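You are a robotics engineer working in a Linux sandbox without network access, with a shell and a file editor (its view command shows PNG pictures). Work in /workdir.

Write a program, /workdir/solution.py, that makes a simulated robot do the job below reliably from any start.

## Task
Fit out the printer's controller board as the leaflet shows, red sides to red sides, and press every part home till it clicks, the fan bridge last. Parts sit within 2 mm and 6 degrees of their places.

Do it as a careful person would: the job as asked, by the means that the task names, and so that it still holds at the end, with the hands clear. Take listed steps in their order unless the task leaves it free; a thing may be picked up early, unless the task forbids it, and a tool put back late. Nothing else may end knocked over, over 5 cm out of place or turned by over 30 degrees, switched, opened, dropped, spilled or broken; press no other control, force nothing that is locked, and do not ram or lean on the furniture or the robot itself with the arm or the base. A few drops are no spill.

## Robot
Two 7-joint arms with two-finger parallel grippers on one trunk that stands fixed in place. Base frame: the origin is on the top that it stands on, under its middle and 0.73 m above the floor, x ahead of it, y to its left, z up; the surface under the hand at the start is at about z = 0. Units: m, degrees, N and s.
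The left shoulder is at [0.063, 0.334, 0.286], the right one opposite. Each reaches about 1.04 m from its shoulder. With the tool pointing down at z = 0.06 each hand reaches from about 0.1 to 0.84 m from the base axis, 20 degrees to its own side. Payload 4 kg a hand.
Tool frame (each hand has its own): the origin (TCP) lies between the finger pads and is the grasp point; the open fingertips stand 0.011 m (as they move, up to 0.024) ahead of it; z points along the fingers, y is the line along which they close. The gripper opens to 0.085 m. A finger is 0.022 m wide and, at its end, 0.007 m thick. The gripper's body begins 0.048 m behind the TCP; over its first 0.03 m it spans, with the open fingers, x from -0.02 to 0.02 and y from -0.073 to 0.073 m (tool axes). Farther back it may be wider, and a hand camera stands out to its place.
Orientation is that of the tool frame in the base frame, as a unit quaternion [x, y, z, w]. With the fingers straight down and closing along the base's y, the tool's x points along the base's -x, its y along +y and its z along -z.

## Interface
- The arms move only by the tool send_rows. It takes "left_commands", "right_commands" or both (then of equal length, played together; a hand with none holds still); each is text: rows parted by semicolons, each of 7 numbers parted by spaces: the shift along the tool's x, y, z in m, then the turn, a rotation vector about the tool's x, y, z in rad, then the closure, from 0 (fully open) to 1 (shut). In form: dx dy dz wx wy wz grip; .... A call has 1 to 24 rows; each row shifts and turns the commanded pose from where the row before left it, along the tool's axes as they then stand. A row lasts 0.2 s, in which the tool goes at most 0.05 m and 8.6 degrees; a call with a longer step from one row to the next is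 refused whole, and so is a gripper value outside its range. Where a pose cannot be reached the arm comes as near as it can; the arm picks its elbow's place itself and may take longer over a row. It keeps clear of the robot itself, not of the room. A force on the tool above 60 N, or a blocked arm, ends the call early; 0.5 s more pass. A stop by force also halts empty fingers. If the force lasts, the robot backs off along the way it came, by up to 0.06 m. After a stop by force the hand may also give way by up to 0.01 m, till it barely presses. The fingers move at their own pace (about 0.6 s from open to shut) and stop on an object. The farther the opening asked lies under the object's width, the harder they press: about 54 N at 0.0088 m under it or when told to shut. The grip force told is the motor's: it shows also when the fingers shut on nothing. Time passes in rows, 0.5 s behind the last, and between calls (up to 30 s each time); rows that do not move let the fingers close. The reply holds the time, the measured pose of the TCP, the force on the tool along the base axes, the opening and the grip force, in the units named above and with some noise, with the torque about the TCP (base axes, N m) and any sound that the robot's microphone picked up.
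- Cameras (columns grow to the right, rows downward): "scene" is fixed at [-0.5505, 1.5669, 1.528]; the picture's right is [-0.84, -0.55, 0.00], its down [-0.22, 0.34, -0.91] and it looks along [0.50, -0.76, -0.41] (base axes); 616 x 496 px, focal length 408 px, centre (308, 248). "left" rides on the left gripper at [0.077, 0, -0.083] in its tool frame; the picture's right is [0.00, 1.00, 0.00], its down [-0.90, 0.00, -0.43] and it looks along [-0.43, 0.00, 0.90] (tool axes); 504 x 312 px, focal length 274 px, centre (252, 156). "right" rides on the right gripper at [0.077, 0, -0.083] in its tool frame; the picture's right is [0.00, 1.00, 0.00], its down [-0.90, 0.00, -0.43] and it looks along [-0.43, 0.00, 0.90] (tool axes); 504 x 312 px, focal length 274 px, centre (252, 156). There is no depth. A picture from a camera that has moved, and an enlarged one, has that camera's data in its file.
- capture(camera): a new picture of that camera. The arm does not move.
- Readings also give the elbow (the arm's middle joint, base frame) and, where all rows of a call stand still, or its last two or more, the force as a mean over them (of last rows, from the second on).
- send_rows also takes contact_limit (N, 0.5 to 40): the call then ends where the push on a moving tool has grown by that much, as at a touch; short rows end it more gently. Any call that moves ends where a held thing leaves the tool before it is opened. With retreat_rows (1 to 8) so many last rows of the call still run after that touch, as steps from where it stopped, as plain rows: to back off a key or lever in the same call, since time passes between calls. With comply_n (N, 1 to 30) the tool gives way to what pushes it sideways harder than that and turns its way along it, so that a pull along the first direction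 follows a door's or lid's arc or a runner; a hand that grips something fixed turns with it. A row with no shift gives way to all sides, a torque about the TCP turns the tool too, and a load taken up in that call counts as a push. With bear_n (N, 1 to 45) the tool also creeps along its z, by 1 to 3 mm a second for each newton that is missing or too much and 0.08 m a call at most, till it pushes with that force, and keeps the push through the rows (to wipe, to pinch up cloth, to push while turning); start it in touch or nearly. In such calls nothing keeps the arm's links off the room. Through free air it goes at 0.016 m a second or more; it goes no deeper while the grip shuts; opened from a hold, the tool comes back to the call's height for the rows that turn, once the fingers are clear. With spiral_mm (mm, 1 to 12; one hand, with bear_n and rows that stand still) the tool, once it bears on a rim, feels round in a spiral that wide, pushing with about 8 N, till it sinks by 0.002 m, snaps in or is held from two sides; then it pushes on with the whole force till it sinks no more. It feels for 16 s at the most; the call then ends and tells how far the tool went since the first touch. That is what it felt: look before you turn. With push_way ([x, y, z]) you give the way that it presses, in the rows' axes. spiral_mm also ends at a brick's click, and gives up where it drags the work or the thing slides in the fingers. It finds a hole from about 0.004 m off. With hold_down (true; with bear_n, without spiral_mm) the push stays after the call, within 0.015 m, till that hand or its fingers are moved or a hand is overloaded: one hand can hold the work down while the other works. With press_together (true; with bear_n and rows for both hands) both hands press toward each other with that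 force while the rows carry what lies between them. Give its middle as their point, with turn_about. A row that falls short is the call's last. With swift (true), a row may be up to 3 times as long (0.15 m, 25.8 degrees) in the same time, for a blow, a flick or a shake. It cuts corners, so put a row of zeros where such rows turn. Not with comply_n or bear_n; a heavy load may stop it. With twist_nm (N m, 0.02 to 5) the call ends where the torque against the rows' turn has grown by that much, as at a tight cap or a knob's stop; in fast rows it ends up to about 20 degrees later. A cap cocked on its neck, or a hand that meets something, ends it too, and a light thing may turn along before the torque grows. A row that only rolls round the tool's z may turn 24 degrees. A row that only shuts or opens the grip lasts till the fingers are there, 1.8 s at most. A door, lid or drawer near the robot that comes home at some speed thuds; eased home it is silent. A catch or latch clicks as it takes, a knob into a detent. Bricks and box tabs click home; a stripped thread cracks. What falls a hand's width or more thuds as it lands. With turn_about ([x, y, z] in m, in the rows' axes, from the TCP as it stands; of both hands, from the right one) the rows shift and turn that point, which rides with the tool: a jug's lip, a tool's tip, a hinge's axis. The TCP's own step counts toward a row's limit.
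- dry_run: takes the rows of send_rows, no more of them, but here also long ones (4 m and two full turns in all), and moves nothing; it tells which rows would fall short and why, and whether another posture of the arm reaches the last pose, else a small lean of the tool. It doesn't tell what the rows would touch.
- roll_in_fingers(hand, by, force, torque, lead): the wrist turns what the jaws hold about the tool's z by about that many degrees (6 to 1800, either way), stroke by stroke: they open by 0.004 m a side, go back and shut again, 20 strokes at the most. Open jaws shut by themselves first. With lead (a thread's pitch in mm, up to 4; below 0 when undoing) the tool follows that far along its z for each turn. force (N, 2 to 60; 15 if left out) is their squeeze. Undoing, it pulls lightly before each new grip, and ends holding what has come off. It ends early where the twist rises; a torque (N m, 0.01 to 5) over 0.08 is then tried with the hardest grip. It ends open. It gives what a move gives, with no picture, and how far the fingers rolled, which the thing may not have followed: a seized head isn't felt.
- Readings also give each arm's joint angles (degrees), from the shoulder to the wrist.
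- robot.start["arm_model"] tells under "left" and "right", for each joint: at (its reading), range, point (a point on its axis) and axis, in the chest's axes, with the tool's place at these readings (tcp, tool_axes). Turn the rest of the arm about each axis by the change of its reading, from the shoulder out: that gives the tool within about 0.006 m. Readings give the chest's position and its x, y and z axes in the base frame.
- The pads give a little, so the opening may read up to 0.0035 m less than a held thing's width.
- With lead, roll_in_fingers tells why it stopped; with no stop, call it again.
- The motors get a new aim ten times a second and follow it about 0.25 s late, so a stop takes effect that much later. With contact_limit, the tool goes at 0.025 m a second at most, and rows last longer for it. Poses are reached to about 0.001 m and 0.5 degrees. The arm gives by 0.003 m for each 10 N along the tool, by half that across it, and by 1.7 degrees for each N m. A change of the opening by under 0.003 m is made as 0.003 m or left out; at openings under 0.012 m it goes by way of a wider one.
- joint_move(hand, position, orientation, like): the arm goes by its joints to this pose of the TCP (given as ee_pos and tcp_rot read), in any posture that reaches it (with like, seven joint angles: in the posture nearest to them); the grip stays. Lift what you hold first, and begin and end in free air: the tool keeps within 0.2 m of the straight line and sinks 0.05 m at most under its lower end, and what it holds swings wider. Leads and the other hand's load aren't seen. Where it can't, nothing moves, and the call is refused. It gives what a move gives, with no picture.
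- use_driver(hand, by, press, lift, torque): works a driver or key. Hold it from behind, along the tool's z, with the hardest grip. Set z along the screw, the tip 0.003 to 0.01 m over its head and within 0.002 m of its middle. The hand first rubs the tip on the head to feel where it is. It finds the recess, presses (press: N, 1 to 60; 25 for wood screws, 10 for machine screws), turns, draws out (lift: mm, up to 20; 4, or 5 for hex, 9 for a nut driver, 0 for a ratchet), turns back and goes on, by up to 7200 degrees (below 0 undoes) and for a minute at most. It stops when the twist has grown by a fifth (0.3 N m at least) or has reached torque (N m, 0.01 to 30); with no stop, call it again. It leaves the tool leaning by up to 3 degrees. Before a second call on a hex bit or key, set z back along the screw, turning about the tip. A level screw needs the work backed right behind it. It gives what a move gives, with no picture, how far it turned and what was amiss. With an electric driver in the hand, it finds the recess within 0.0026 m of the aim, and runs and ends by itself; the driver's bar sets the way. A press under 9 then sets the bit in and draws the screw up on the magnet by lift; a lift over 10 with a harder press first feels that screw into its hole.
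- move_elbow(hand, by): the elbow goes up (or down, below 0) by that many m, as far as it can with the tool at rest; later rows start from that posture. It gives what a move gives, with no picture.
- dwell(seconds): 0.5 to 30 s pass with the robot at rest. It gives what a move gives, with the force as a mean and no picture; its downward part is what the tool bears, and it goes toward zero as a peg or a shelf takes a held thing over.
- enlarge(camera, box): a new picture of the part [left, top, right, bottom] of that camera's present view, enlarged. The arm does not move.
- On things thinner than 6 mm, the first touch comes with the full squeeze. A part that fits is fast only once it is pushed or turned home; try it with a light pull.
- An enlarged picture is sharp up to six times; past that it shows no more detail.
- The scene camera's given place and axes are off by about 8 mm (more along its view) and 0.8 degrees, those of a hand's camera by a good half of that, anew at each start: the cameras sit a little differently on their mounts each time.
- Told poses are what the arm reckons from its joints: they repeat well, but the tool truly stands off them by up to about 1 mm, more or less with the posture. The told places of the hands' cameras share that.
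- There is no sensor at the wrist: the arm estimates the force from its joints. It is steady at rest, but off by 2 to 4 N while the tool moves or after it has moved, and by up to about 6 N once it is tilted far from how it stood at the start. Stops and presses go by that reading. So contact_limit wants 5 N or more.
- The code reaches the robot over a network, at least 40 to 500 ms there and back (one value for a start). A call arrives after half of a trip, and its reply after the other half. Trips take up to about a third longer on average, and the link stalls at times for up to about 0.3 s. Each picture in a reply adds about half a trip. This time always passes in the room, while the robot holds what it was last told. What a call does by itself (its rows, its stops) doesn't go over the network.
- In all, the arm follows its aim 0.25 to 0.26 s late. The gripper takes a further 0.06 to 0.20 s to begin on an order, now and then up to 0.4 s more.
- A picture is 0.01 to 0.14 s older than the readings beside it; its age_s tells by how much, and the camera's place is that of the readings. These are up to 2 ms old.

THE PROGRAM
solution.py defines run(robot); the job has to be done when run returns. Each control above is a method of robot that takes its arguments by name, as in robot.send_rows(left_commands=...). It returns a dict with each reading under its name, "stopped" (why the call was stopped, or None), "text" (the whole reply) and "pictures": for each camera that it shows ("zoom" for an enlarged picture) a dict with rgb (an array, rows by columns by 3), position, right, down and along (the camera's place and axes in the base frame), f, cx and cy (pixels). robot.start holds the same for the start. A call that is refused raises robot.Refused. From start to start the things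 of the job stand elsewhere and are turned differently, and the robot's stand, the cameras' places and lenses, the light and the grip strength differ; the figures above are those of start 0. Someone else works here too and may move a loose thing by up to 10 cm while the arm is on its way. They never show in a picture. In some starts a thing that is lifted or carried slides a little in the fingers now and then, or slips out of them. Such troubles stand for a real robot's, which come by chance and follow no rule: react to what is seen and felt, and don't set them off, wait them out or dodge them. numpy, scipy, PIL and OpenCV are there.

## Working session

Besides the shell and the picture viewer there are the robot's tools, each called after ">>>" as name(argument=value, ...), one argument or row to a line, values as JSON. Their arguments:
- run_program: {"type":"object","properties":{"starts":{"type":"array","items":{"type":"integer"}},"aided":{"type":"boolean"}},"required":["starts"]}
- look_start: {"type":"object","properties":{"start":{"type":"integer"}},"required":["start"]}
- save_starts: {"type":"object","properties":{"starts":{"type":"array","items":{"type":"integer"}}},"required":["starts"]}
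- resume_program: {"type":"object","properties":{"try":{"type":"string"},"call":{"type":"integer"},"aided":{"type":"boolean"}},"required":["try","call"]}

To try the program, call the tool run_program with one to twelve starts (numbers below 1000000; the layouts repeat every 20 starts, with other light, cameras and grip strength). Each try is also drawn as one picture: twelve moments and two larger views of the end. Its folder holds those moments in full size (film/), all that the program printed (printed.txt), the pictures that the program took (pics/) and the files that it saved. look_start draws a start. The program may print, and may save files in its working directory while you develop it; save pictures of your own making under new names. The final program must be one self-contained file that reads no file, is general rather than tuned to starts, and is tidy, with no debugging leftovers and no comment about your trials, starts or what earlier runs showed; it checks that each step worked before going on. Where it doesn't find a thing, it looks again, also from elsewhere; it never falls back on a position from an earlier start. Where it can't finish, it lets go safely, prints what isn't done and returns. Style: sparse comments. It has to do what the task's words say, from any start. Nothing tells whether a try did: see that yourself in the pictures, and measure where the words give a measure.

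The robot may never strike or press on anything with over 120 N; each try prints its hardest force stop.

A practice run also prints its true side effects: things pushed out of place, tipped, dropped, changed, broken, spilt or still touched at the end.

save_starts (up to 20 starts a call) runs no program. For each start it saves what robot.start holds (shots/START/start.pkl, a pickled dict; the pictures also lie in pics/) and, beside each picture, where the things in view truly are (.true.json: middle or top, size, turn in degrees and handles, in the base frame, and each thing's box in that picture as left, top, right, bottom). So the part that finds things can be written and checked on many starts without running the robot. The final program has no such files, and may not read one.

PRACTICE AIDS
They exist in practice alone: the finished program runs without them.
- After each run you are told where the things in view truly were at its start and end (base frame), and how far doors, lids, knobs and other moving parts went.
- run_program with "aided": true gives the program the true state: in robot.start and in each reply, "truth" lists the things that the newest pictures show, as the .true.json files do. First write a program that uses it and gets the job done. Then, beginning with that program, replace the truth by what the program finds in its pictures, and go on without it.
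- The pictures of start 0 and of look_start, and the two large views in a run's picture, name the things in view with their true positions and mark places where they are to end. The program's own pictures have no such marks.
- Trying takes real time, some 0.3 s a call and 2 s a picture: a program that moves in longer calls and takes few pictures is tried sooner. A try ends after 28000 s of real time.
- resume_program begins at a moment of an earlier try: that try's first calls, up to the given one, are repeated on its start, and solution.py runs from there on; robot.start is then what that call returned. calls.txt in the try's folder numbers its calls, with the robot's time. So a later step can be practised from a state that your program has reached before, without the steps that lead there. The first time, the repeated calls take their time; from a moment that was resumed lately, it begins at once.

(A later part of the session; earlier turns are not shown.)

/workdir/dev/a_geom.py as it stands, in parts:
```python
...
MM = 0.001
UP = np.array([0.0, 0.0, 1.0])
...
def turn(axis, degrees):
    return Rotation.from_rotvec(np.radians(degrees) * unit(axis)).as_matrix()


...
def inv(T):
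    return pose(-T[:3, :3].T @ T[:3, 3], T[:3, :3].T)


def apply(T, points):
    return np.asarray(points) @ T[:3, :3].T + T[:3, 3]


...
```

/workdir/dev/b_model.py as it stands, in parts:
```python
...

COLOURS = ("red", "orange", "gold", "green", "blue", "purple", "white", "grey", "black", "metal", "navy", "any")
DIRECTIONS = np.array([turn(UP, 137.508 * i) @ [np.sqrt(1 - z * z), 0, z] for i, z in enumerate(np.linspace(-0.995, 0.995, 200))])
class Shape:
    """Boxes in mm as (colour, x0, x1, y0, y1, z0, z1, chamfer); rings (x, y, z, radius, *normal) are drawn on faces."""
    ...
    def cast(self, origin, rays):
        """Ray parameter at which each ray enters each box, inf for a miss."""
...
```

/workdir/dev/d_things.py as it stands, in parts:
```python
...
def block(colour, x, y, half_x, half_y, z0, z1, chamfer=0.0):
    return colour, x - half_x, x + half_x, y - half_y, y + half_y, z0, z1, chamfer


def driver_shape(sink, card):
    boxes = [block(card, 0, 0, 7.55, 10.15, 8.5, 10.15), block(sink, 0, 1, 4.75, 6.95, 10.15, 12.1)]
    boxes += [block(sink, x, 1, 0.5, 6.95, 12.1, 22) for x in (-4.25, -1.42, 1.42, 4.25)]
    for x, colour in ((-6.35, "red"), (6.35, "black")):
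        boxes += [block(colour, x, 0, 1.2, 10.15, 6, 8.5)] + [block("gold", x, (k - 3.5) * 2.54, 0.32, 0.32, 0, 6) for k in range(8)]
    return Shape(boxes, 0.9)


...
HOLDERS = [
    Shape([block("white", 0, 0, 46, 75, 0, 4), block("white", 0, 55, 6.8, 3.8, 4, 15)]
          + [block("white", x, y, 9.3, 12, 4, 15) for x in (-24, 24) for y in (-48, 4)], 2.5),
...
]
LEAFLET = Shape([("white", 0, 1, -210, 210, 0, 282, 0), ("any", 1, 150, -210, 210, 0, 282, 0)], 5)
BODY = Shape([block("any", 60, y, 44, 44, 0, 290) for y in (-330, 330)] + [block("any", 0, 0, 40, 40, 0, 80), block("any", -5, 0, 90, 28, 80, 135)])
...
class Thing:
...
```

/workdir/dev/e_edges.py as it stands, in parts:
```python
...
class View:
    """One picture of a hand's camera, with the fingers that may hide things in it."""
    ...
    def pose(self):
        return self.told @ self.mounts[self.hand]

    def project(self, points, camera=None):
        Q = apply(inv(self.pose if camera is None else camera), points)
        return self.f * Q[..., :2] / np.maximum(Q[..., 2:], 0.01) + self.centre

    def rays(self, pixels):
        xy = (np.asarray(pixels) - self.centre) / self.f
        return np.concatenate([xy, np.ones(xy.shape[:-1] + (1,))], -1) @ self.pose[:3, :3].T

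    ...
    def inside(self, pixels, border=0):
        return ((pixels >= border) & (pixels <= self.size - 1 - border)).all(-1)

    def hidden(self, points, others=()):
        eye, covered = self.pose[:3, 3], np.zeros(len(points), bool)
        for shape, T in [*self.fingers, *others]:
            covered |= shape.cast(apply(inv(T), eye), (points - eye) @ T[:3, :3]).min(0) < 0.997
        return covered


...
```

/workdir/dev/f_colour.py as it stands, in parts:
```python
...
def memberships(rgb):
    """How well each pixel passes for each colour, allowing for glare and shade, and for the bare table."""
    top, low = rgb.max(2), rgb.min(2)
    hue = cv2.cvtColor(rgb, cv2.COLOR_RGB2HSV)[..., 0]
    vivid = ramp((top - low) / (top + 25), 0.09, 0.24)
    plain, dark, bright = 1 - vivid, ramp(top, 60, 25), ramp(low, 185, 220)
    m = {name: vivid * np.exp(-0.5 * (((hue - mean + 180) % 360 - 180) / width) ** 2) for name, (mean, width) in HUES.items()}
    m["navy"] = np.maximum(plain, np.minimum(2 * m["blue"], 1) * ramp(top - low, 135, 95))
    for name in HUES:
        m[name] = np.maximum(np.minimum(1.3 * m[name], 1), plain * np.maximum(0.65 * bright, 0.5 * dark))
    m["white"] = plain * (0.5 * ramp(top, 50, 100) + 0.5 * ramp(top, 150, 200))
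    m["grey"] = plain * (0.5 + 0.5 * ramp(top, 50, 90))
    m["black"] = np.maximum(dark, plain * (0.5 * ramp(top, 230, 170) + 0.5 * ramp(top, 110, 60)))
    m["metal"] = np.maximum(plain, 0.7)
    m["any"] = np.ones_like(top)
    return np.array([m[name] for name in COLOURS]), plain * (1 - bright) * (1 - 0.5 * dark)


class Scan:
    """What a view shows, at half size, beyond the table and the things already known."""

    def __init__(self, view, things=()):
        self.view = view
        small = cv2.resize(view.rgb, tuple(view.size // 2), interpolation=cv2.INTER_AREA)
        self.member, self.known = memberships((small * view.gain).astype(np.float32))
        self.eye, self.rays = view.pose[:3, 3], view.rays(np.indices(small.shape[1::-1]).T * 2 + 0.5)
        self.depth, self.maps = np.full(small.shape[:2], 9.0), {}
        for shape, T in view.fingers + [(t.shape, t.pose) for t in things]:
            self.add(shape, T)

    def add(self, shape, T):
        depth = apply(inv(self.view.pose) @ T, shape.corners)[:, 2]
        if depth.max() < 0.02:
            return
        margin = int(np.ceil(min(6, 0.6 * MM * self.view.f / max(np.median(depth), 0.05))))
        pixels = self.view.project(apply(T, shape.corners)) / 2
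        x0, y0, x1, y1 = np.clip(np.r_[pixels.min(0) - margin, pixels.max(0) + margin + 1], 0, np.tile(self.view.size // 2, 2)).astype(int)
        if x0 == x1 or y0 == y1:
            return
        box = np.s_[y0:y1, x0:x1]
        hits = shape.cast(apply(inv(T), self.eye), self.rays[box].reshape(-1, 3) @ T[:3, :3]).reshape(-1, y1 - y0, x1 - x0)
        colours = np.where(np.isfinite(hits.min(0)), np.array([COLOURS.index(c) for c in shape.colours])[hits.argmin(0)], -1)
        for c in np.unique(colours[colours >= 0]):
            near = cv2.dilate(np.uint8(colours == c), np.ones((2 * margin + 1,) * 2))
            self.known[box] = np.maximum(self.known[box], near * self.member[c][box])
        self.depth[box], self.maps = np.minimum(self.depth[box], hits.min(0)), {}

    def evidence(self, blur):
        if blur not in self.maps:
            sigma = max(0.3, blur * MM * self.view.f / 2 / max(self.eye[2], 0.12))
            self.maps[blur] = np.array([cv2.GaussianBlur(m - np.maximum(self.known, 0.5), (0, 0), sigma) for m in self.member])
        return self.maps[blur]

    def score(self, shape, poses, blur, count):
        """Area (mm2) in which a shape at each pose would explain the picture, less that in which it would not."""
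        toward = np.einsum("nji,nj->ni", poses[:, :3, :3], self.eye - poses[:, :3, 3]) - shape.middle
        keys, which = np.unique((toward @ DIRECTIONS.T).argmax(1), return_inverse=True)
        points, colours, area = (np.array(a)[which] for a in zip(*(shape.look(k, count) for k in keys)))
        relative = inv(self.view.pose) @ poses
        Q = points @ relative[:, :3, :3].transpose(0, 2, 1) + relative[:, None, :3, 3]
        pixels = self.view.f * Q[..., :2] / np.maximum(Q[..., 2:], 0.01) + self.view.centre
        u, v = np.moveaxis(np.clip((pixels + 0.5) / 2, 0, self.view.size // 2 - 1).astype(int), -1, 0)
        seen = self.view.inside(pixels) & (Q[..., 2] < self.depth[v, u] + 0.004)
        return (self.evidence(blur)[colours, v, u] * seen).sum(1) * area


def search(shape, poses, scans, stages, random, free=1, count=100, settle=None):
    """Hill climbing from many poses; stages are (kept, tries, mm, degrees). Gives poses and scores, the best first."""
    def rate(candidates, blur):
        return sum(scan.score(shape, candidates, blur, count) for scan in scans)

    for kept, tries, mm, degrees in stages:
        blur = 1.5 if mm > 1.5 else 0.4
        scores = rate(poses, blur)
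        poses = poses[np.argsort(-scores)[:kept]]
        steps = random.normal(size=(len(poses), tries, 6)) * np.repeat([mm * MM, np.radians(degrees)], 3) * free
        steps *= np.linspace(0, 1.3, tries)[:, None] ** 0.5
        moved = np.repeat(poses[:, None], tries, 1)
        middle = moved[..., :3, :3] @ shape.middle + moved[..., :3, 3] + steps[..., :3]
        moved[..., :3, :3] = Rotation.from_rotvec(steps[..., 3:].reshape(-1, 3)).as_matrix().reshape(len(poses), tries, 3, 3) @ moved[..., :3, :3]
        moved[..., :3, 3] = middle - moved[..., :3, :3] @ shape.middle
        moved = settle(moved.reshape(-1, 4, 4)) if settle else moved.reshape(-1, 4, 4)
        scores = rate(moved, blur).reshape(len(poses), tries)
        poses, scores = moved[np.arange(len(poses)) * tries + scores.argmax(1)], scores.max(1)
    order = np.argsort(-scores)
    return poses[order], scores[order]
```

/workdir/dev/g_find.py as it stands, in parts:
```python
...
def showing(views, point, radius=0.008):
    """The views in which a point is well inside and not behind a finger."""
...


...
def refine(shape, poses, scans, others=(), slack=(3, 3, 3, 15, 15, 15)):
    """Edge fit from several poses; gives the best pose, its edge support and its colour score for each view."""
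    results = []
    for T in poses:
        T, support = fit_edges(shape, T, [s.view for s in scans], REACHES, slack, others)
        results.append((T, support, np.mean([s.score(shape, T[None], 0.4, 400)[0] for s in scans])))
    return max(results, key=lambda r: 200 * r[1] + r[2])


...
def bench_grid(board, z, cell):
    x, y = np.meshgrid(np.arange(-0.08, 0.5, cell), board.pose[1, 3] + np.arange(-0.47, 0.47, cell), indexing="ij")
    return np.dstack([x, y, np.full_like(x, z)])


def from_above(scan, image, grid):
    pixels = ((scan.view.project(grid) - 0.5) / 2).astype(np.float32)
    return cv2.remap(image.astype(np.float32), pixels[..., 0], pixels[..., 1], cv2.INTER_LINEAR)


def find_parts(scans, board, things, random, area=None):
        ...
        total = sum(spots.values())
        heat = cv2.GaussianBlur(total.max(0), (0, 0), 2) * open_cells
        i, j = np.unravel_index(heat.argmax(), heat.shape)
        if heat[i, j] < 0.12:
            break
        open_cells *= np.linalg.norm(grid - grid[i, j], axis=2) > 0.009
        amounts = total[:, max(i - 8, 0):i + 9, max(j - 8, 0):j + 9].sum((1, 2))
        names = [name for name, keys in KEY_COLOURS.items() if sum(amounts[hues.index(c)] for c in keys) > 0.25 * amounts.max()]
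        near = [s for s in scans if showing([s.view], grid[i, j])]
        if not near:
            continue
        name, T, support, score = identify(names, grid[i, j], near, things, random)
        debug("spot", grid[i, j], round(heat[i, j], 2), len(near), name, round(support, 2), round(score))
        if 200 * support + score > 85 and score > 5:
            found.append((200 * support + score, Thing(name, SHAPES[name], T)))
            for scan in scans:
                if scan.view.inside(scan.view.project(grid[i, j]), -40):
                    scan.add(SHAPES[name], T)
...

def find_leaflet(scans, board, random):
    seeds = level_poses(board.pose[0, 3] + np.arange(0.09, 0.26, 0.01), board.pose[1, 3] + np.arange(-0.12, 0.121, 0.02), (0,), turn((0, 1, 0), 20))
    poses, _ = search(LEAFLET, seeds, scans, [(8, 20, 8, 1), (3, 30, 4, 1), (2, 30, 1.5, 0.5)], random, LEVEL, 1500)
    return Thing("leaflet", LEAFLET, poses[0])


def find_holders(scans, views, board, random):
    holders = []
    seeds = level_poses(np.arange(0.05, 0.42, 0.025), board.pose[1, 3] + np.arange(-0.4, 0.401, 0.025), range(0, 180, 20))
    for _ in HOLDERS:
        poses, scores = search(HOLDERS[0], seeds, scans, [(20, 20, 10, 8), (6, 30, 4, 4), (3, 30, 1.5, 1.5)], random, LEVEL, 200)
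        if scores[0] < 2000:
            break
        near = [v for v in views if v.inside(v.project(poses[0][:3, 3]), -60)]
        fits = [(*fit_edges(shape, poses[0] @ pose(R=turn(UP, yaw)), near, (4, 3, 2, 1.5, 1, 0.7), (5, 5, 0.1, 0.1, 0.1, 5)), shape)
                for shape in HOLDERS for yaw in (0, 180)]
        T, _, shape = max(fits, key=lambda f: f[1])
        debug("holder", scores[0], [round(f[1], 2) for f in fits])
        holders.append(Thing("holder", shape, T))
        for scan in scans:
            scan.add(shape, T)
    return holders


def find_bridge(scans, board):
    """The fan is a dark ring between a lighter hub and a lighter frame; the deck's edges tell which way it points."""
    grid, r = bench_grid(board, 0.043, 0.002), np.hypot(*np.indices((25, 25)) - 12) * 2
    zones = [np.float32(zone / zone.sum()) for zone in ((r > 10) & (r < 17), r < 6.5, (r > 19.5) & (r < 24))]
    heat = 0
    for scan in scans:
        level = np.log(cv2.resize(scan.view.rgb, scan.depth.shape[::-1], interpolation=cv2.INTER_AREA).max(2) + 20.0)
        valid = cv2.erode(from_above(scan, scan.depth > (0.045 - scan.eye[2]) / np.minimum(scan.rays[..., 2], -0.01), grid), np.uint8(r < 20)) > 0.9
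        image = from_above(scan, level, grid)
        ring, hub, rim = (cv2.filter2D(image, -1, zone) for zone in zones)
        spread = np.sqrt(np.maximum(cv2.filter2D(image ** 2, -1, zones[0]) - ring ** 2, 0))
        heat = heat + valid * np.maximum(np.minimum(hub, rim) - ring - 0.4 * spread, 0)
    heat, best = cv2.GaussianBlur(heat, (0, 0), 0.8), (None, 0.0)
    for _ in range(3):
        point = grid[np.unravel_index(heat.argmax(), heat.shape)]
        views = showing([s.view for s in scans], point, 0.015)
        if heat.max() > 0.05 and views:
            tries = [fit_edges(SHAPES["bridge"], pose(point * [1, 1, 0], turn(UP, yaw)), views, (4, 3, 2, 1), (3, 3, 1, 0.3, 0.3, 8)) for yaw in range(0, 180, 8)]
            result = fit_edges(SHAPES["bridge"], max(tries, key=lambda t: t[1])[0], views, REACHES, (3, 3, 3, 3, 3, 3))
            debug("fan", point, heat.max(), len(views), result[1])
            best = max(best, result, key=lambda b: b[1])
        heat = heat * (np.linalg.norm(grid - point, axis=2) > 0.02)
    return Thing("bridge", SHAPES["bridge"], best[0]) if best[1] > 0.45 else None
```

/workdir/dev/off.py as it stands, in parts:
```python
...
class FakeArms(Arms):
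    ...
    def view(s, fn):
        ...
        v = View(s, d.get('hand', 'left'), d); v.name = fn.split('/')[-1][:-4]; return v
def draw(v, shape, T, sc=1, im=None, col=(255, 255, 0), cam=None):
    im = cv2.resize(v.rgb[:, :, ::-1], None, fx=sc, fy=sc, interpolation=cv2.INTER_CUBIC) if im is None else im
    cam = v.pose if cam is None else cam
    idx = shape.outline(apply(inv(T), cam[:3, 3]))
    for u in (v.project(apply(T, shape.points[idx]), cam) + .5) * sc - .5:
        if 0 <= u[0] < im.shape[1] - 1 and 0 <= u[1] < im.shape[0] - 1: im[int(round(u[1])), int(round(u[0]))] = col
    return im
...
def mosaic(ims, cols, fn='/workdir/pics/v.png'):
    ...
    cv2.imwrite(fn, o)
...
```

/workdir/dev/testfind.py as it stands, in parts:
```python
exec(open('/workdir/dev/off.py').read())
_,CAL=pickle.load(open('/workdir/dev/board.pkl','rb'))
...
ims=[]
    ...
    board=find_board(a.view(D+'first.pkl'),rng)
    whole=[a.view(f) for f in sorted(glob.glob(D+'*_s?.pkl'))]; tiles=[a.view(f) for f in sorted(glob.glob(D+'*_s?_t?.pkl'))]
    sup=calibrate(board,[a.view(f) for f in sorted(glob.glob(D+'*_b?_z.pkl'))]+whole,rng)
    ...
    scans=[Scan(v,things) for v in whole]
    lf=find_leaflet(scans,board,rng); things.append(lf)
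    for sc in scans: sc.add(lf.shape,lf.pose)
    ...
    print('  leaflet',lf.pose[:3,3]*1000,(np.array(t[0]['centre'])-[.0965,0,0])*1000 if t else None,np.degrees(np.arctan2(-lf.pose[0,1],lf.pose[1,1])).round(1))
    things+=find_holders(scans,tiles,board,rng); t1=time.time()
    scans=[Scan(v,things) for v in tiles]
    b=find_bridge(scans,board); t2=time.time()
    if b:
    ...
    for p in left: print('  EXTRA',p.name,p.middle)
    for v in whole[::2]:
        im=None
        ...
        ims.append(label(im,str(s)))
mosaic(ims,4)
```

```bash
cd /workdir && python3 - <<'E'
s=open('dev/f_colour.py').read()
a=s.index("class Scan:"); b=s.index("    def score(")
s=s[:a]+'''class Scan:
    """What a view, or a window of it round a point, shows beyond the table and the things already known."""

    def __init__(self, view, things=(), point=None, half=0.03):
        self.view, self.eye = view, view.pose[:3, 3]
        low, high, self.cell = np.zeros(2, int), view.size, 0.0012
        scale = view.f / np.linalg.norm(self.eye - (self.eye * [1, 1, 0] if point is None else point))
        if point is not None:
            low, high = (np.clip(view.project(point) + s * half * scale, 0, view.size).astype(int) for s in (-1, 1))
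            self.cell = half / 70
        self.step = max(1, int(self.cell * scale + 0.5))
        self.corner, self.size, self.cell = low, (high - low) // self.step, self.step / scale
        high = low + self.size * self.step
        small = cv2.resize(view.rgb[low[1]:high[1], low[0]:high[0]], tuple(self.size), interpolation=cv2.INTER_AREA)
        self.rgb = (small * view.gain).astype(np.float32)
        self.member, self.known = memberships(self.rgb)
        self.rays = view.rays((np.indices(self.size).T + 0.5) * self.step + low - 0.5)
        self.depth, self.maps = np.full(small.shape[:2], 9.0), {}
        for shape, T in view.fingers + [(t.shape, t.pose) for t in things]:
            self.add(shape, T)

    def cells(self, pixels):
        return (pixels + 0.5 - self.corner) / self.step

    def add(self, shape, T):
        margin = int(np.ceil(1.1 * MM / self.cell))
        cells = self.cells(self.view.project(apply(T, shape.corners)))
        x0, y0, x1, y1 = np.clip(np.r_[cells.min(0) - margin, cells.max(0) + margin + 1], 0, np.tile(self.size, 2)).astype(int)
        if x0 == x1 or y0 == y1:
            return
        box = np.s_[y0:y1, x0:x1]
        hits = shape.cast(apply(inv(T), self.eye), self.rays[box].reshape(-1, 3) @ T[:3, :3]).reshape(-1, y1 - y0, x1 - x0)
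        colours = np.where(np.isfinite(hits.min(0)), np.array([COLOURS.index(c) for c in shape.colours])[hits.argmin(0)], -1)
        for c in np.unique(colours[colours >= 0]):
            near = cv2.dilate(np.uint8(colours == c), np.ones((2 * margin + 1,) * 2))
            self.known[box] = np.maximum(self.known[box], near * self.member[c][box])
        self.depth[box], self.maps = np.minimum(self.depth[box], hits.min(0)), {}

    def evidence(self, blur):
        if blur not in self.maps:
            sigma = max(0.3, blur * MM / self.cell)
            self.maps[blur] = np.array([cv2.GaussianBlur(m - np.maximum(self.known, 0.5), (0, 0), sigma) for m in self.member])
        return self.maps[blur]

'''+s[b:]
s=s.replace('''        pixels = self.view.f * Q[..., :2] / np.maximum(Q[..., 2:], 0.01) + self.view.centre
        u, v = np.moveaxis(np.clip((pixels + 0.5) / 2, 0, self.view.size // 2 - 1).astype(int), -1, 0)
        seen = self.view.inside(pixels) & (Q[..., 2] < self.depth[v, u] + 0.004)
''','''        cells = self.cells(self.view.f * Q[..., :2] / np.maximum(Q[..., 2:], 0.01) + self.view.centre)
        u, v = (np.clip(cells[..., k], 0, self.size[k] - 1).astype(int) for k in (0, 1))
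        seen = (np.abs(cells[..., 0] - u) < 1.5) & (np.abs(cells[..., 1] - v) < 1.5) & (Q[..., 2] < self.depth[v, u] + 0.004)
''')
s=s.replace('''    m["any"] =''','''    m["pin"] = np.maximum(m["gold"], 0.9 * plain)
    m["any"] =''')
s=s.replace("blur = 1.5 if mm > 1.5 else 0.4","blur = 1.0 if mm > 1.5 else 0.3")
open('dev/f_colour.py','w').write(s)
s=open('dev/b_model.py').read()
s=s.replace('"metal", "navy"','"metal", "pin", "navy"')
open('dev/b_model.py','w').write(s)
s=open('dev/d_things.py').read()
s=s.replace('block("gold", x, (k - 3.5)','block("pin", x, (k - 3.5)').replace(', 0, 4), block("white", 0, 5',', 0, 5), block("white", 0, 5').replace("4, 15)","5, 16)")
s=s.replace('''[("white", 0, 1, -210, 210, 0, 282, 0), ("any", 1, 150, -210, 210, 0, 282, 0)], 5)''','''[("white", 0, 0.5, -210, 210, 0, 282, 0), ("any", -0.5, 150, -210, 210, 0, 282, 0)], 5)''')
s=s.replace('''LEAFLET = Shape([("white", 0, 0.5, -210, 210, 0, 282, 0), ("any", -0.5, 150, -210, 210, 0, 282, 0)], 5)''','''LEAFLET = Shape([("any", 0, 150, -210, 210, 0, 282, 0)])''')
open('dev/d_things.py','w').write(s)
s=open('dev/g_find.py').read()
s=s.replace("T[None], 0.4, 400","T[None], 0.3, 400")
s=s.replace('''    pixels = ((scan.view.project(grid) - 0.5) / 2).astype(np.float32)
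''','''    pixels = (scan.cells(scan.view.project(grid)) - 0.5).astype(np.float32)
''')
s=s.replace("np.arange(-0.47, 0.47, cell)","np.arange(-0.4, 0.4, cell)")
s=s.replace('''        near = [s for s in scans if showing([s.view], grid[i, j])]
''','''        near = [Scan(view, things + [t for _, t in found], grid[i, j]) for view in showing([s.view for s in scans], grid[i, j])]
''')
s=s.replace('''np.log(cv2.resize(scan.view.rgb, scan.depth.shape[::-1], interpolation=cv2.INTER_AREA).max(2) + 20.0)''','''np.log(scan.rgb.max(2) + 20)''')
a=s.index("def find_leaflet("); b=s.index("def find_holders(")
s=s[:a]+'''def find_leaflet(scans, board):
    """Its foot is a long step from table to paper behind the board; its ends are steps along its leaning face."""
    def steps(T, along, across, axis):
        grid, total = apply(T, along[:, None] + across), 0
        for scan in scans:
            image = from_above(scan, np.where(scan.known < 1.0 + 1e-6, np.log(scan.rgb.max(2) + 20), np.nan), grid)
            image[(image == 0) | scan.view.hidden(grid.reshape(-1, 3)).reshape(image.shape)] = np.nan
            rise = np.nan_to_num(image[4:] - image[:-4])
            total = total + np.clip(rise, -0.3, 0.3).mean(1)
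        return along[2:-2, axis], cv2.blur(total, (1, 3)).ravel()

    tries = []
    for yaw in range(-8, 9, 2):
        T = pose(board.pose[:3, 3], turn(UP, yaw))
        x, rise = steps(T, np.arange(0.09, 0.28, 0.002)[:, None] * [1, 0, 0], np.arange(-0.17, 0.17, 0.005)[:, None] * [0, 1, 0], 0)
        tries.append((rise.max(), T @ pose((x[rise.argmax()], 0, 0), turn((0, 1, 0), 20))))
    T = max(tries, key=lambda t: t[0])[1]
    y, rise = steps(T, np.arange(-0.31, 0.31, 0.002)[:, None] * [0, 1, 0], np.arange(0.005, 0.08, 0.004)[:, None] * UP, 1)
    return Thing("leaflet", LEAFLET, T @ pose((0, y[(rise[:-210] - rise[210:]).argmax()] + 0.21, 0)))


'''+s[b:]
s=s.replace("np.where(scan.known < 1.0 + 1e-6, np.log(scan.rgb.max(2) + 20), np.nan)","np.log(scan.rgb.max(2) + 20)")
s=s.replace("def find_holders(scans, views, board, random):","def find_holders(scans, board, random):").replace("near = [v for v in views if v.inside(v.project(poses[0][:3, 3]), -60)]","near = [s.view for s in scans]")
open('dev/g_find.py','w').write(s)
s=open('dev/off.py').read()
s=s.replace("def draw(","""    def stitched(s, fn):
        d = pickle.load(open(fn, 'rb')); s.reply = d['readings']; t = [pickle.load(open(fn[:-4] + f'_t{i}.pkl', 'rb')) for i in range(4)]
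        v = View(s, d['hand'], dict(t[0], rgb=np.vstack([np.hstack([t[0]['rgb'], t[1]['rgb']]), np.hstack([t[2]['rgb'], t[3]['rgb']])]))); v.name = fn.split('/')[-1][:-4]; return v
def draw(""",1)
s=s.replace("    cam = v.pose if cam is None else cam\n","    cam = v.pose if cam is None else cam\n    if not hasattr(shape, 'points'): shape = Shape([('white', *np.c_[l, h].ravel() / MM, 0) for l, h in zip(shape.lo, shape.hi)], 2)\n")
open('dev/off.py','w').write(s)
s=open('dev/testfind.py').read()
s=s.replace("whole=[a.view(f) for f in sorted(glob.glob(D+'*_s?.pkl'))]; tiles=[a.view(f) for f in sorted(glob.glob(D+'*_s?_t?.pkl'))]","whole=[a.stitched(f) for f in sorted(glob.glob(D+'*_s?.pkl'))]")
s=s.replace("find_leaflet(scans,board,rng)","find_leaflet(scans,board)").replace("find_holders(scans,tiles,board,rng)","find_holders(scans,board,rng)").replace("    scans=[Scan(v,things) for v in tiles]\n","")
s=s.replace("for v in whole[::2]","for v in whole[:1]").replace("mosaic(ims,4)","mosaic(ims[:4],2)")
open('dev/testfind.py','w').write(s)
E
python3 dev/testfind.py 0 -v; python3 dev/testfind.py 4 8 10 11 12 13 18
```

```text
    board [0.26  0.174 0.   ] 2854.8164939050594
0 board [260.3   174.724   0.078] -90.03 0.75 [array([ 0.1,  0.3, -0.2,  0.7, -0.2,  0.1]), array([ 0.1, -0.1, -0.2, -0.1, -0.3,  0.1])] 3.3
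  leaflet [436.3   174.724   0.078] [432.5 175.  133. ] -0.0
    holder 16504.21845071917 [np.float64(0.47), np.float64(0.51), np.float64(0.56), np.float64(0.67)]
    holder 13337.134297766492 [np.float64(0.45), np.float64(0.65), np.float64(0.46), np.float64(0.49)]
    fan [0.384 0.121 0.043] 1.0951875 4 0.650524074036647
    fan [0.284 0.185 0.043] 0.34159616 4 0.28148284971370696
    fan [0.284 0.159 0.043] 0.31095174 4 0.21840401548646046
    spot [0.124 0.071 0.012] 3.67 4 plug 0.68 218
    spot [0.324 0.287 0.012] 3.03 4 blue driver 0.43 47
    spot [0.348 0.383 0.012] 2.9 4 stick 0.81 125
    spot [0.066 0.221 0.012] 2.88 4 blue fuse 0.36 46
    spot [0.274 0.423 0.012] 2.53 3 blue driver 0.57 88
    spot [0.304 0.071 0.012] 2.46 4 red fuse 0.43 63
    spot [0.328 0.119 0.012] 2.44 4 red fuse 0.64 61
    spot [0.174 0.171 0.012] 2.01 4 blue fuse 0.75 83
    spot [0.072 0.213 0.012] 1.53 4 red fuse 0.45 -11
    spot [0.32  0.055 0.012] 1.46 4 stick 0.31 -23
    spot [0.078 0.423 0.012] 1.43 3 stick 0.36 85
    spot [0.062 0.211 0.012] 1.39 4 blue driver 0.43 7
    spot [0.32  0.065 0.012] 0.75 4 stick 0.31 -24
    spot [0.226 0.159 0.012] 0.44 4 blue fuse 0.89 -6
    spot [ 0.282 -0.021  0.012] 0.4 4 stick 0.13 -29
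    spot [ 0.444 -0.225  0.012] 0.4 1 relay 0.53 13
    spot [0.248 0.253 0.012] 0.4 4 red fuse 0.66 -1
    spot [0.228 0.253 0.012] 0.38 4 red fuse 0.65 -6
    spot [0.238 0.253 0.012] 0.37 4 red fuse 0.57 3
    spot [0.218 0.253 0.012] 0.37 4 red fuse 0.28 0
    spot [0.258 0.253 0.012] 0.36 4 red fuse 0.67 1
    spot [0.282 0.095 0.012] 0.36 4 red fuse 0.0 0
    spot [0.272 0.253 0.012] 0.35 4 red fuse 0.56 2
    spot [ 0.28  -0.001  0.012] 0.34 4 stick 0.43 -88
  time 6.9 3.1 17.8
  BAD grey relay [0.308, 0.061, 0.008] 90 -> red fuse 11.4 11
  BAD memory stick [0.344, 0.379, 0.028] 0 -> stick 4.8 5
  BAD gold motor driver [0.072, 0.421, 0.007] 103 -> stick 12.6 162
  EXTRA relay [ 0.45  -0.22   0.015]
  EXTRA blue fuse [0.062 0.222 0.01 ]
4 board [259.769  74.637   0.322] -89.99 0.78 [array([ 0.2,  0.2, -0.5,  0.3, -0.4,  0.2]), array([-0. ,  0.2, -0.4,  0.5, -0. ,  0.2])] 3.4
  leaflet [423.769  76.637   0.322] [421.5  78.  133. ] -0.0
  time 7.0 2.7 19.2
  BAD blue motor driver [0.072, 0.259, 0.007] 103 -> blue fuse 7.0 100
  BAD blue motor driver [0.024, 0.144, 0.007] 103 -> blue driver 3.1 103
  BAD red fuse [0.288, -0.012, 0.009] 146 -> red fuse 2.7 155
  BAD blue fuse [0.317, -0.017, 0.002] 87 -> blue fuse 1.7 71
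  BAD grey relay [0.147, 0.044, 0.008] 90 -> relay 6.7 7
  BAD gold motor driver [0.149, 0.39, 0.007] 103 -> stick 3.8 56
  EXTRA red fuse [0.076 0.26  0.013]
8 board [260.416 224.75    0.178] -90.03 0.77 [array([ 0.1,  0. , -0.3,  0. , -0.3, -0.5]), array([ 0.1,  0.1, -0.3,  0.5, -0.2, -0.4])] 3.6
  leaflet [436.416 224.75    0.178] [432.5 225.  133. ] -0.0
  time 7.4 2.8 20.4
  BAD blue motor driver [0.086, 0.197, 0.007] 103 -> blue fuse 8.1 74
  BAD blue motor driver [0.236, 0.356, 0.011] 127 -> blue fuse 9.1 100
  BAD gold motor driver [0.306, 0.538, 0.007] 103 -> stick 12.1 10
  BAD grey relay [0.102, 0.112, 0.008] 90 -> relay 4.6 91
  BAD blue motor driver [0.236, 0.494, 0.011] 180 -> blue driver 1.9 171
10 board [260.493 -25.446  -0.345] -90.09 0.71 [array([ 0.2,  0.1,  0.1,  0.8, -0.5,  0.6]), array([ 0.2, -0.3,  0.2, -0.3, -0.4,  0.4])] 3.4
  leaflet [392.493 -53.446  -0.345] [389.5 -53.  133. ] -0.0
  time 7.1 3.4 20.4
  BAD blue motor driver [0.282, 0.218, 0.008] 81 -> blue driver 3.0 82
  BAD blue motor driver [0.074, 0.19, 0.007] 103 -> blue driver 3.3 97
  BAD gold motor driver [0.115, 0.067, 0.007] 103 -> stick 13.9 158
  BAD red fuse [0.086, 0.086, 0.002] 87 -> red fuse 1.8 97
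  BAD green terminal plug [0.296, -0.327, 0.007] 90 -> plug 1.6 105
  BAD memory stick [0.352, 0.162, 0.028] 0 -> stick 5.5 4
  EXTRA relay [ 0.447 -0.418  0.02 ]
11 board [260.112 -25.533  -0.037] -90.02 0.78 [array([ 0.1,  0. , -0.2,  0.2, -0.3,  0.4]), array([ 0.1,  0.1, -0.1,  0.3, -0.2,  0.1])] 3.5
  leaflet [436.112 -25.533  -0.037] [432.5 -25.  133. ] -0.0
  time 6.9 2.8 22.5
  BAD blue motor driver [0.149, 0.082, 0.011] 180 -> blue driver 1.7 168
  BAD gold motor driver [0.342, 0.132, 0.007] 103 -> stick 8.5 38
  BAD red fuse [0.162, -0.036, 0.002] 87 -> red fuse 1.2 98
  BAD grey relay [0.402, 0.073, 0.008] 90 -> relay 6.1 28
  BAD memory stick [0.24, 0.212, 0.028] 0 -> stick 4.2 6
  EXTRA relay [ 0.45  -0.421  0.014]
12 board [260.098  75.097  -0.047] -90.11 0.8 [array([ 0.1,  0.1, -0.1,  0.6, -0.3,  0.5]), array([ 0.1,  0.1, -0.1,  0.4, -0.2,  0.4])] 3.4
  leaflet [427.717  61.239  -0.047] [424.5  59.  133. ] -2.0
  time 7.0 3.1 18.1
  BAD blue motor driver [0.347, 0.343, 0.007] 103 -> blue driver 1.8 94
  BAD blue fuse [0.141, -0.163, 0.002] 87 -> blue fuse 5.3 92
  BAD memory stick [0.31, 0.281, 0.028] 0 -> stick 5.7 1
  EXTRA red fuse [ 0.443 -0.327  0.009]
13 board [260.167  75.131   0.156] -89.99 0.8 [array([ 0.1,  0.4, -0.3,  1.2, -0.3,  0.1]), array([-0.1,  0.2, -0.3,  0.6,  0.3,  0.2])] 3.5
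  leaflet [436.167  75.131   0.156] [432.5  75.  133. ] -0.0
  time 7.1 3.0 19.8
  BAD blue motor driver [0.26, 0.106, 0.023] 0 -> blue fuse 89.4 84
  BAD red fuse [0.337, -0.272, 0.002] 87 -> red fuse 8.6 72
18 board [260.211 -24.682  -0.079] -90.01 0.77 [array([ 0.2,  0. , -0.1,  0.3, -0.6,  0.5]), array([-0.1,  0.1, -0.1,  0.6,  0.2,  0.4])] 3.5
  leaflet [409.586  12.127  -0.079] [406.5  10.  133. ] -2.0
  time 6.9 3.5 16.1
  BAD blue motor driver [0.257, 0.289, 0.007] 103 -> blue fuse 8.8 93
  BAD gold motor driver [0.041, 0.117, 0.007] 103 -> stick 13.2 156
  BAD memory stick [0.361, 0.191, 0.028] 0 -> stick 6.2 1
  BAD blue motor driver [0.345, 0.268, 0.007] 103 -> blue driver 5.0 98
  EXTRA red fuse [ 0.443 -0.416  0.016]
```

```bash
cd /workdir && ls -la . dev && wc -l dev/*.py && cat dev/a_geom.py dev/b_model.py
```

```text
.:
total 56
drwxr-xr-x  7 agent agent  4096 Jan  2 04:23 .
drwxr-xr-x 22 root  root   4096 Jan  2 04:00 ..
drwxr-xr-x  3 agent agent  4096 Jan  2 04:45 dev
drwxr-xr-x  2 agent agent  4096 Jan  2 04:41 pics
drwxr-xr-x 19 agent agent  4096 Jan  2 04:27 runs
drwxr-xr-x 22 agent agent  4096 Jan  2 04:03 shots
-rw-r--r--  1 agent agent 24380 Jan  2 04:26 solution.py
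drwxr-xr-x  3 agent agent  4096 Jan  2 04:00 start0

dev:
total 240
drwxr-xr-x 3 agent agent  4096 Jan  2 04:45 .
drwxr-xr-x 7 agent agent  4096 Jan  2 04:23 ..
-rw-r--r-- 1 agent agent  1151 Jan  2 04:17 a_geom.py
-rw-r--r-- 1 agent agent  5012 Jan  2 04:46 b_model.py
-rw-r--r-- 1 agent agent 67840 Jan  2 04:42 board.pkl
-rw-r--r-- 1 agent agent  6536 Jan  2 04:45 c_arm.py
-rw-r--r-- 1 agent agent  4437 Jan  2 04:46 d_things.py
-rw-r--r-- 1 agent agent 16877 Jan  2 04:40 driver.pkl
-rw-r--r-- 1 agent agent  6120 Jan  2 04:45 e_edges.py
-rw-r--r-- 1 agent agent  6642 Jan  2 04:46 f_colour.py
-rw-r--r-- 1 agent agent  1846 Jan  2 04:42 fitbig.py
-rw-r--r-- 1 agent agent  3768 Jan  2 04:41 fitboard.py
-rw-r--r-- 1 agent agent  3925 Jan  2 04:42 fitparts.py
-rw-r--r-- 1 agent agent  8714 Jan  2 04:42 fuse.pkl
-rw-r--r-- 1 agent agent 10803 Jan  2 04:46 g_find.py
-rw-r--r-- 1 agent agent  9079 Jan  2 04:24 h_motion.py
-rw-r--r-- 1 agent agent   685 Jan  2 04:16 mos.py
-rw-r--r-- 1 agent agent  7061 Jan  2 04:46 off.py
drwxr-xr-x 2 agent agent  4096 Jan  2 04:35 old
-rw-r--r-- 1 agent agent   245 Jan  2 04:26 pk.py
-rw-r--r-- 1 agent agent  4535 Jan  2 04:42 plug.pkl
-rw-r--r-- 1 agent agent  4531 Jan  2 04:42 relay.pkl
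-rw-r--r-- 1 agent agent  3923 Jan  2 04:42 stick.pkl
-rw-r--r-- 1 agent agent  2431 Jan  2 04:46 testfind.py
-rw-r--r-- 1 agent agent  4440 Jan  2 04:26 tmp_collect.py
   56 dev/a_geom.py
   86 dev/b_model.py
  123 dev/c_arm.py
   76 dev/d_things.py
  105 dev/e_edges.py
  114 dev/f_colour.py
   23 dev/fitbig.py
   43 dev/fitboard.py
   57 dev/fitparts.py
  194 dev/g_find.py
  187 dev/h_motion.py
   14 dev/mos.py
   93 dev/off.py
    6 dev/pk.py
   41 dev/testfind.py
   79 dev/tmp_collect.py
 1297 total
import itertools

import cv2
import numpy as np
from scipy.optimize import least_squares
from scipy.spatial.transform import Rotation

MM = 0.001
UP = np.array([0.0, 0.0, 1.0])


# ---------------------------------------------------------------- poses (4 x 4 matrices)

def pose(p=(0, 0, 0), R=np.eye(3)):
    T = np.eye(4)
    T[:3, :3], T[:3, 3] = R, p
    return T


def turn(axis, degrees):
    return Rotation.from_rotvec(np.radians(degrees) * unit(axis)).as_matrix()


def twist(v):
    return pose(v[:3], Rotation.from_rotvec(v[3:]).as_matrix())


def untwist(T):
    return np.r_[T[:3, 3], Rotation.from_matrix(T[:3, :3]).as_rotvec()]


def inv(T):
    return pose(-T[:3, :3].T @ T[:3, 3], T[:3, :3].T)


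def apply(T, points):
    return np.asarray(points) @ T[:3, :3].T + T[:3, 3]


def shifted(T, d):
    return pose(T[:3, 3] + d, T[:3, :3])


def unit(v):
    v = np.asarray(v, float)
    return v / np.maximum(np.linalg.norm(v, axis=-1, keepdims=True), 1e-12)


def angle(A, B):
    return np.degrees(np.arccos(np.clip((np.trace(A[:3, :3].T @ B[:3, :3]) - 1) / 2, -1, 1)))


def gap(A, B):
    return np.linalg.norm(A[:3, 3] - B[:3, 3])


# ---------------------------------------------------------------- shapes made of boxes

CORNERS = np.array(list(itertools.product((-1, 1), repeat=3)), float)

COLOURS = ("red", "orange", "gold", "green", "blue", "purple", "white", "grey", "black", "metal", "pin", "navy", "any")
DIRECTIONS = np.array([turn(UP, 137.508 * i) @ [np.sqrt(1 - z * z), 0, z] for i, z in enumerate(np.linspace(-0.995, 0.995, 200))])


class Shape:
    """Boxes in mm as (colour, x0, x1, y0, y1, z0, z1, chamfer); rings (x, y, z, radius, *normal) are drawn on faces."""

    def __init__(self, boxes, spacing=1.0, blank=(), rings=()):
        self.colours = [b[0] for b in boxes]
        table = np.array([b[1:] for b in boxes], float) * MM
        self.lo, self.hi, self.chamfer = table[:, 0:6:2], table[:, 1:6:2], table[:, 6]
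        self.corners = ((self.lo + self.hi)[:, None] / 2 + (self.hi - self.lo)[:, None] / 2 * CORNERS).reshape(-1, 3)
        self.middle = (self.lo.min(0) + self.hi.max(0)) / 2
        self.radius = np.linalg.norm(self.corners - self.middle, axis=1).max()
        samples = [s for i in range(len(boxes)) if self.colours[i] not in ("any", *blank) for s in self.edges(i, spacing * MM)]
        samples += [self.ring(np.array(r[:3]) * MM, r[3] * MM, np.array(r[4:]), spacing * MM) for r in rings]
        self.looks = {}
        if samples:
            self.points, self.tangents, self.first, self.second, self.owner, self.sharp = map(np.concatenate, zip(*samples))

    def edges(self, i, spacing):
        lo, hi, c, axes = self.lo[i], self.hi[i], self.chamfer[i], np.eye(3)
        for k, sa, sb in itertools.product(range(3), (-1, 1), (-1, 1)):
            a, b = (k + 1) % 3, (k + 2) % 3
            length = hi[k] - lo[k] - 2 * c
            n = int(length / spacing + 0.3)
            if n < 1:
                continue
            X = np.empty((n, 3))
            X[:, k] = lo[k] + c + (np.arange(n) + 0.5) / n * length
            X[:, a], X[:, b] = (hi if sa > 0 else lo)[a], (hi if sb > 0 else lo)[b]
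            na, nb = sa * axes[a], sb * axes[b]
            lines = [(X - c * nb, na, unit(na + nb)), (X - c * na, nb, unit(na + nb))] if c else [(X, na, nb)]
            for P, n1, n2 in lines:
                yield (P, *(np.tile(v, (n, 1)) for v in (axes[k], n1, n2)), np.full(n, i), np.full(n, c == 0))

    def ring(self, centre, radius, normal, spacing):
        a = np.arange(0, 2 * np.pi, spacing / radius)[:, None]
        out, normals = np.cos(a) * np.roll(normal, 1) + np.sin(a) * np.roll(normal, 2), np.tile(normal, (len(a), 1))
        return centre + radius * out, np.cross(normal, out), normals, normals, np.zeros(len(a), int), np.ones(len(a), bool)

    def cast(self, origin, rays):
        """Ray parameter at which each ray enters each box, inf for a miss."""
        step = 1 / np.where(np.abs(rays) < 1e-9, 1e-9, rays).astype(np.float32)
        lo, hi = (self.lo - origin).astype(np.float32), (self.hi - origin).astype(np.float32)
        near, far = np.float32(0), np.float32(np.inf)
        for k in range(3):
            a, b = lo[:, k, None] * step[:, k], hi[:, k, None] * step[:, k]
            near, far = np.maximum(near, np.minimum(a, b)), np.minimum(far, np.maximum(a, b))
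        return np.where(near < far, near, np.inf)

    def outline(self, eye):
        """Indices of the edge samples that can be seen from a point."""
        rays = self.points - eye
        front1, front2 = (rays * self.first).sum(1) < 0, (rays * self.second).sum(1) < 0
        index = np.flatnonzero((front1 != front2) | (front1 & self.sharp))
        hits = self.cast(eye, rays[index])
        hits[self.owner[index], np.arange(len(index))] = np.inf
        return index[hits.min(0) > 1 - 0.15 * MM / np.linalg.norm(rays[index], axis=1)]

    def look(self, k, count):
        """Surface points seen from the k-th direction, their colours, and the area (mm2) that each stands for."""
        if (k, count) not in self.looks:
            d = DIRECTIONS[k]
            u = unit(np.cross(d, (0.3, 0.5, 0.8)))
            axes = np.array([u, np.cross(d, u)])
            flat = (self.corners - self.middle) @ axes.T
            grid = np.arange(4 * count)[:, None] * [0.754878, 0.569840] % 1 * np.ptp(flat, axis=0) + flat.min(0)
            eye, rays = self.middle + d, grid @ axes - d
            hits = self.cast(eye, rays)
            colours = np.array([COLOURS.index(c) for c in self.colours])[hits.argmin(0)]
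            seen = np.flatnonzero(np.isfinite(hits.min(0)) & (colours != COLOURS.index("any")))
            some = np.resize(seen, count)
            area = np.prod(np.ptp(flat, axis=0) / MM) * len(seen) / len(grid) / count
            self.looks[k, count] = eye + np.minimum(hits.min(0)[some, None], 2) * rays[some], colours[some], area
        return self.looks[k, count]

    def distance(self, points):
        d = np.maximum(self.lo[:, None] - points, points - self.hi[:, None])
        return (np.linalg.norm(np.maximum(d, 0), axis=2) + np.minimum(d.max(2), 0)).min(0)
```

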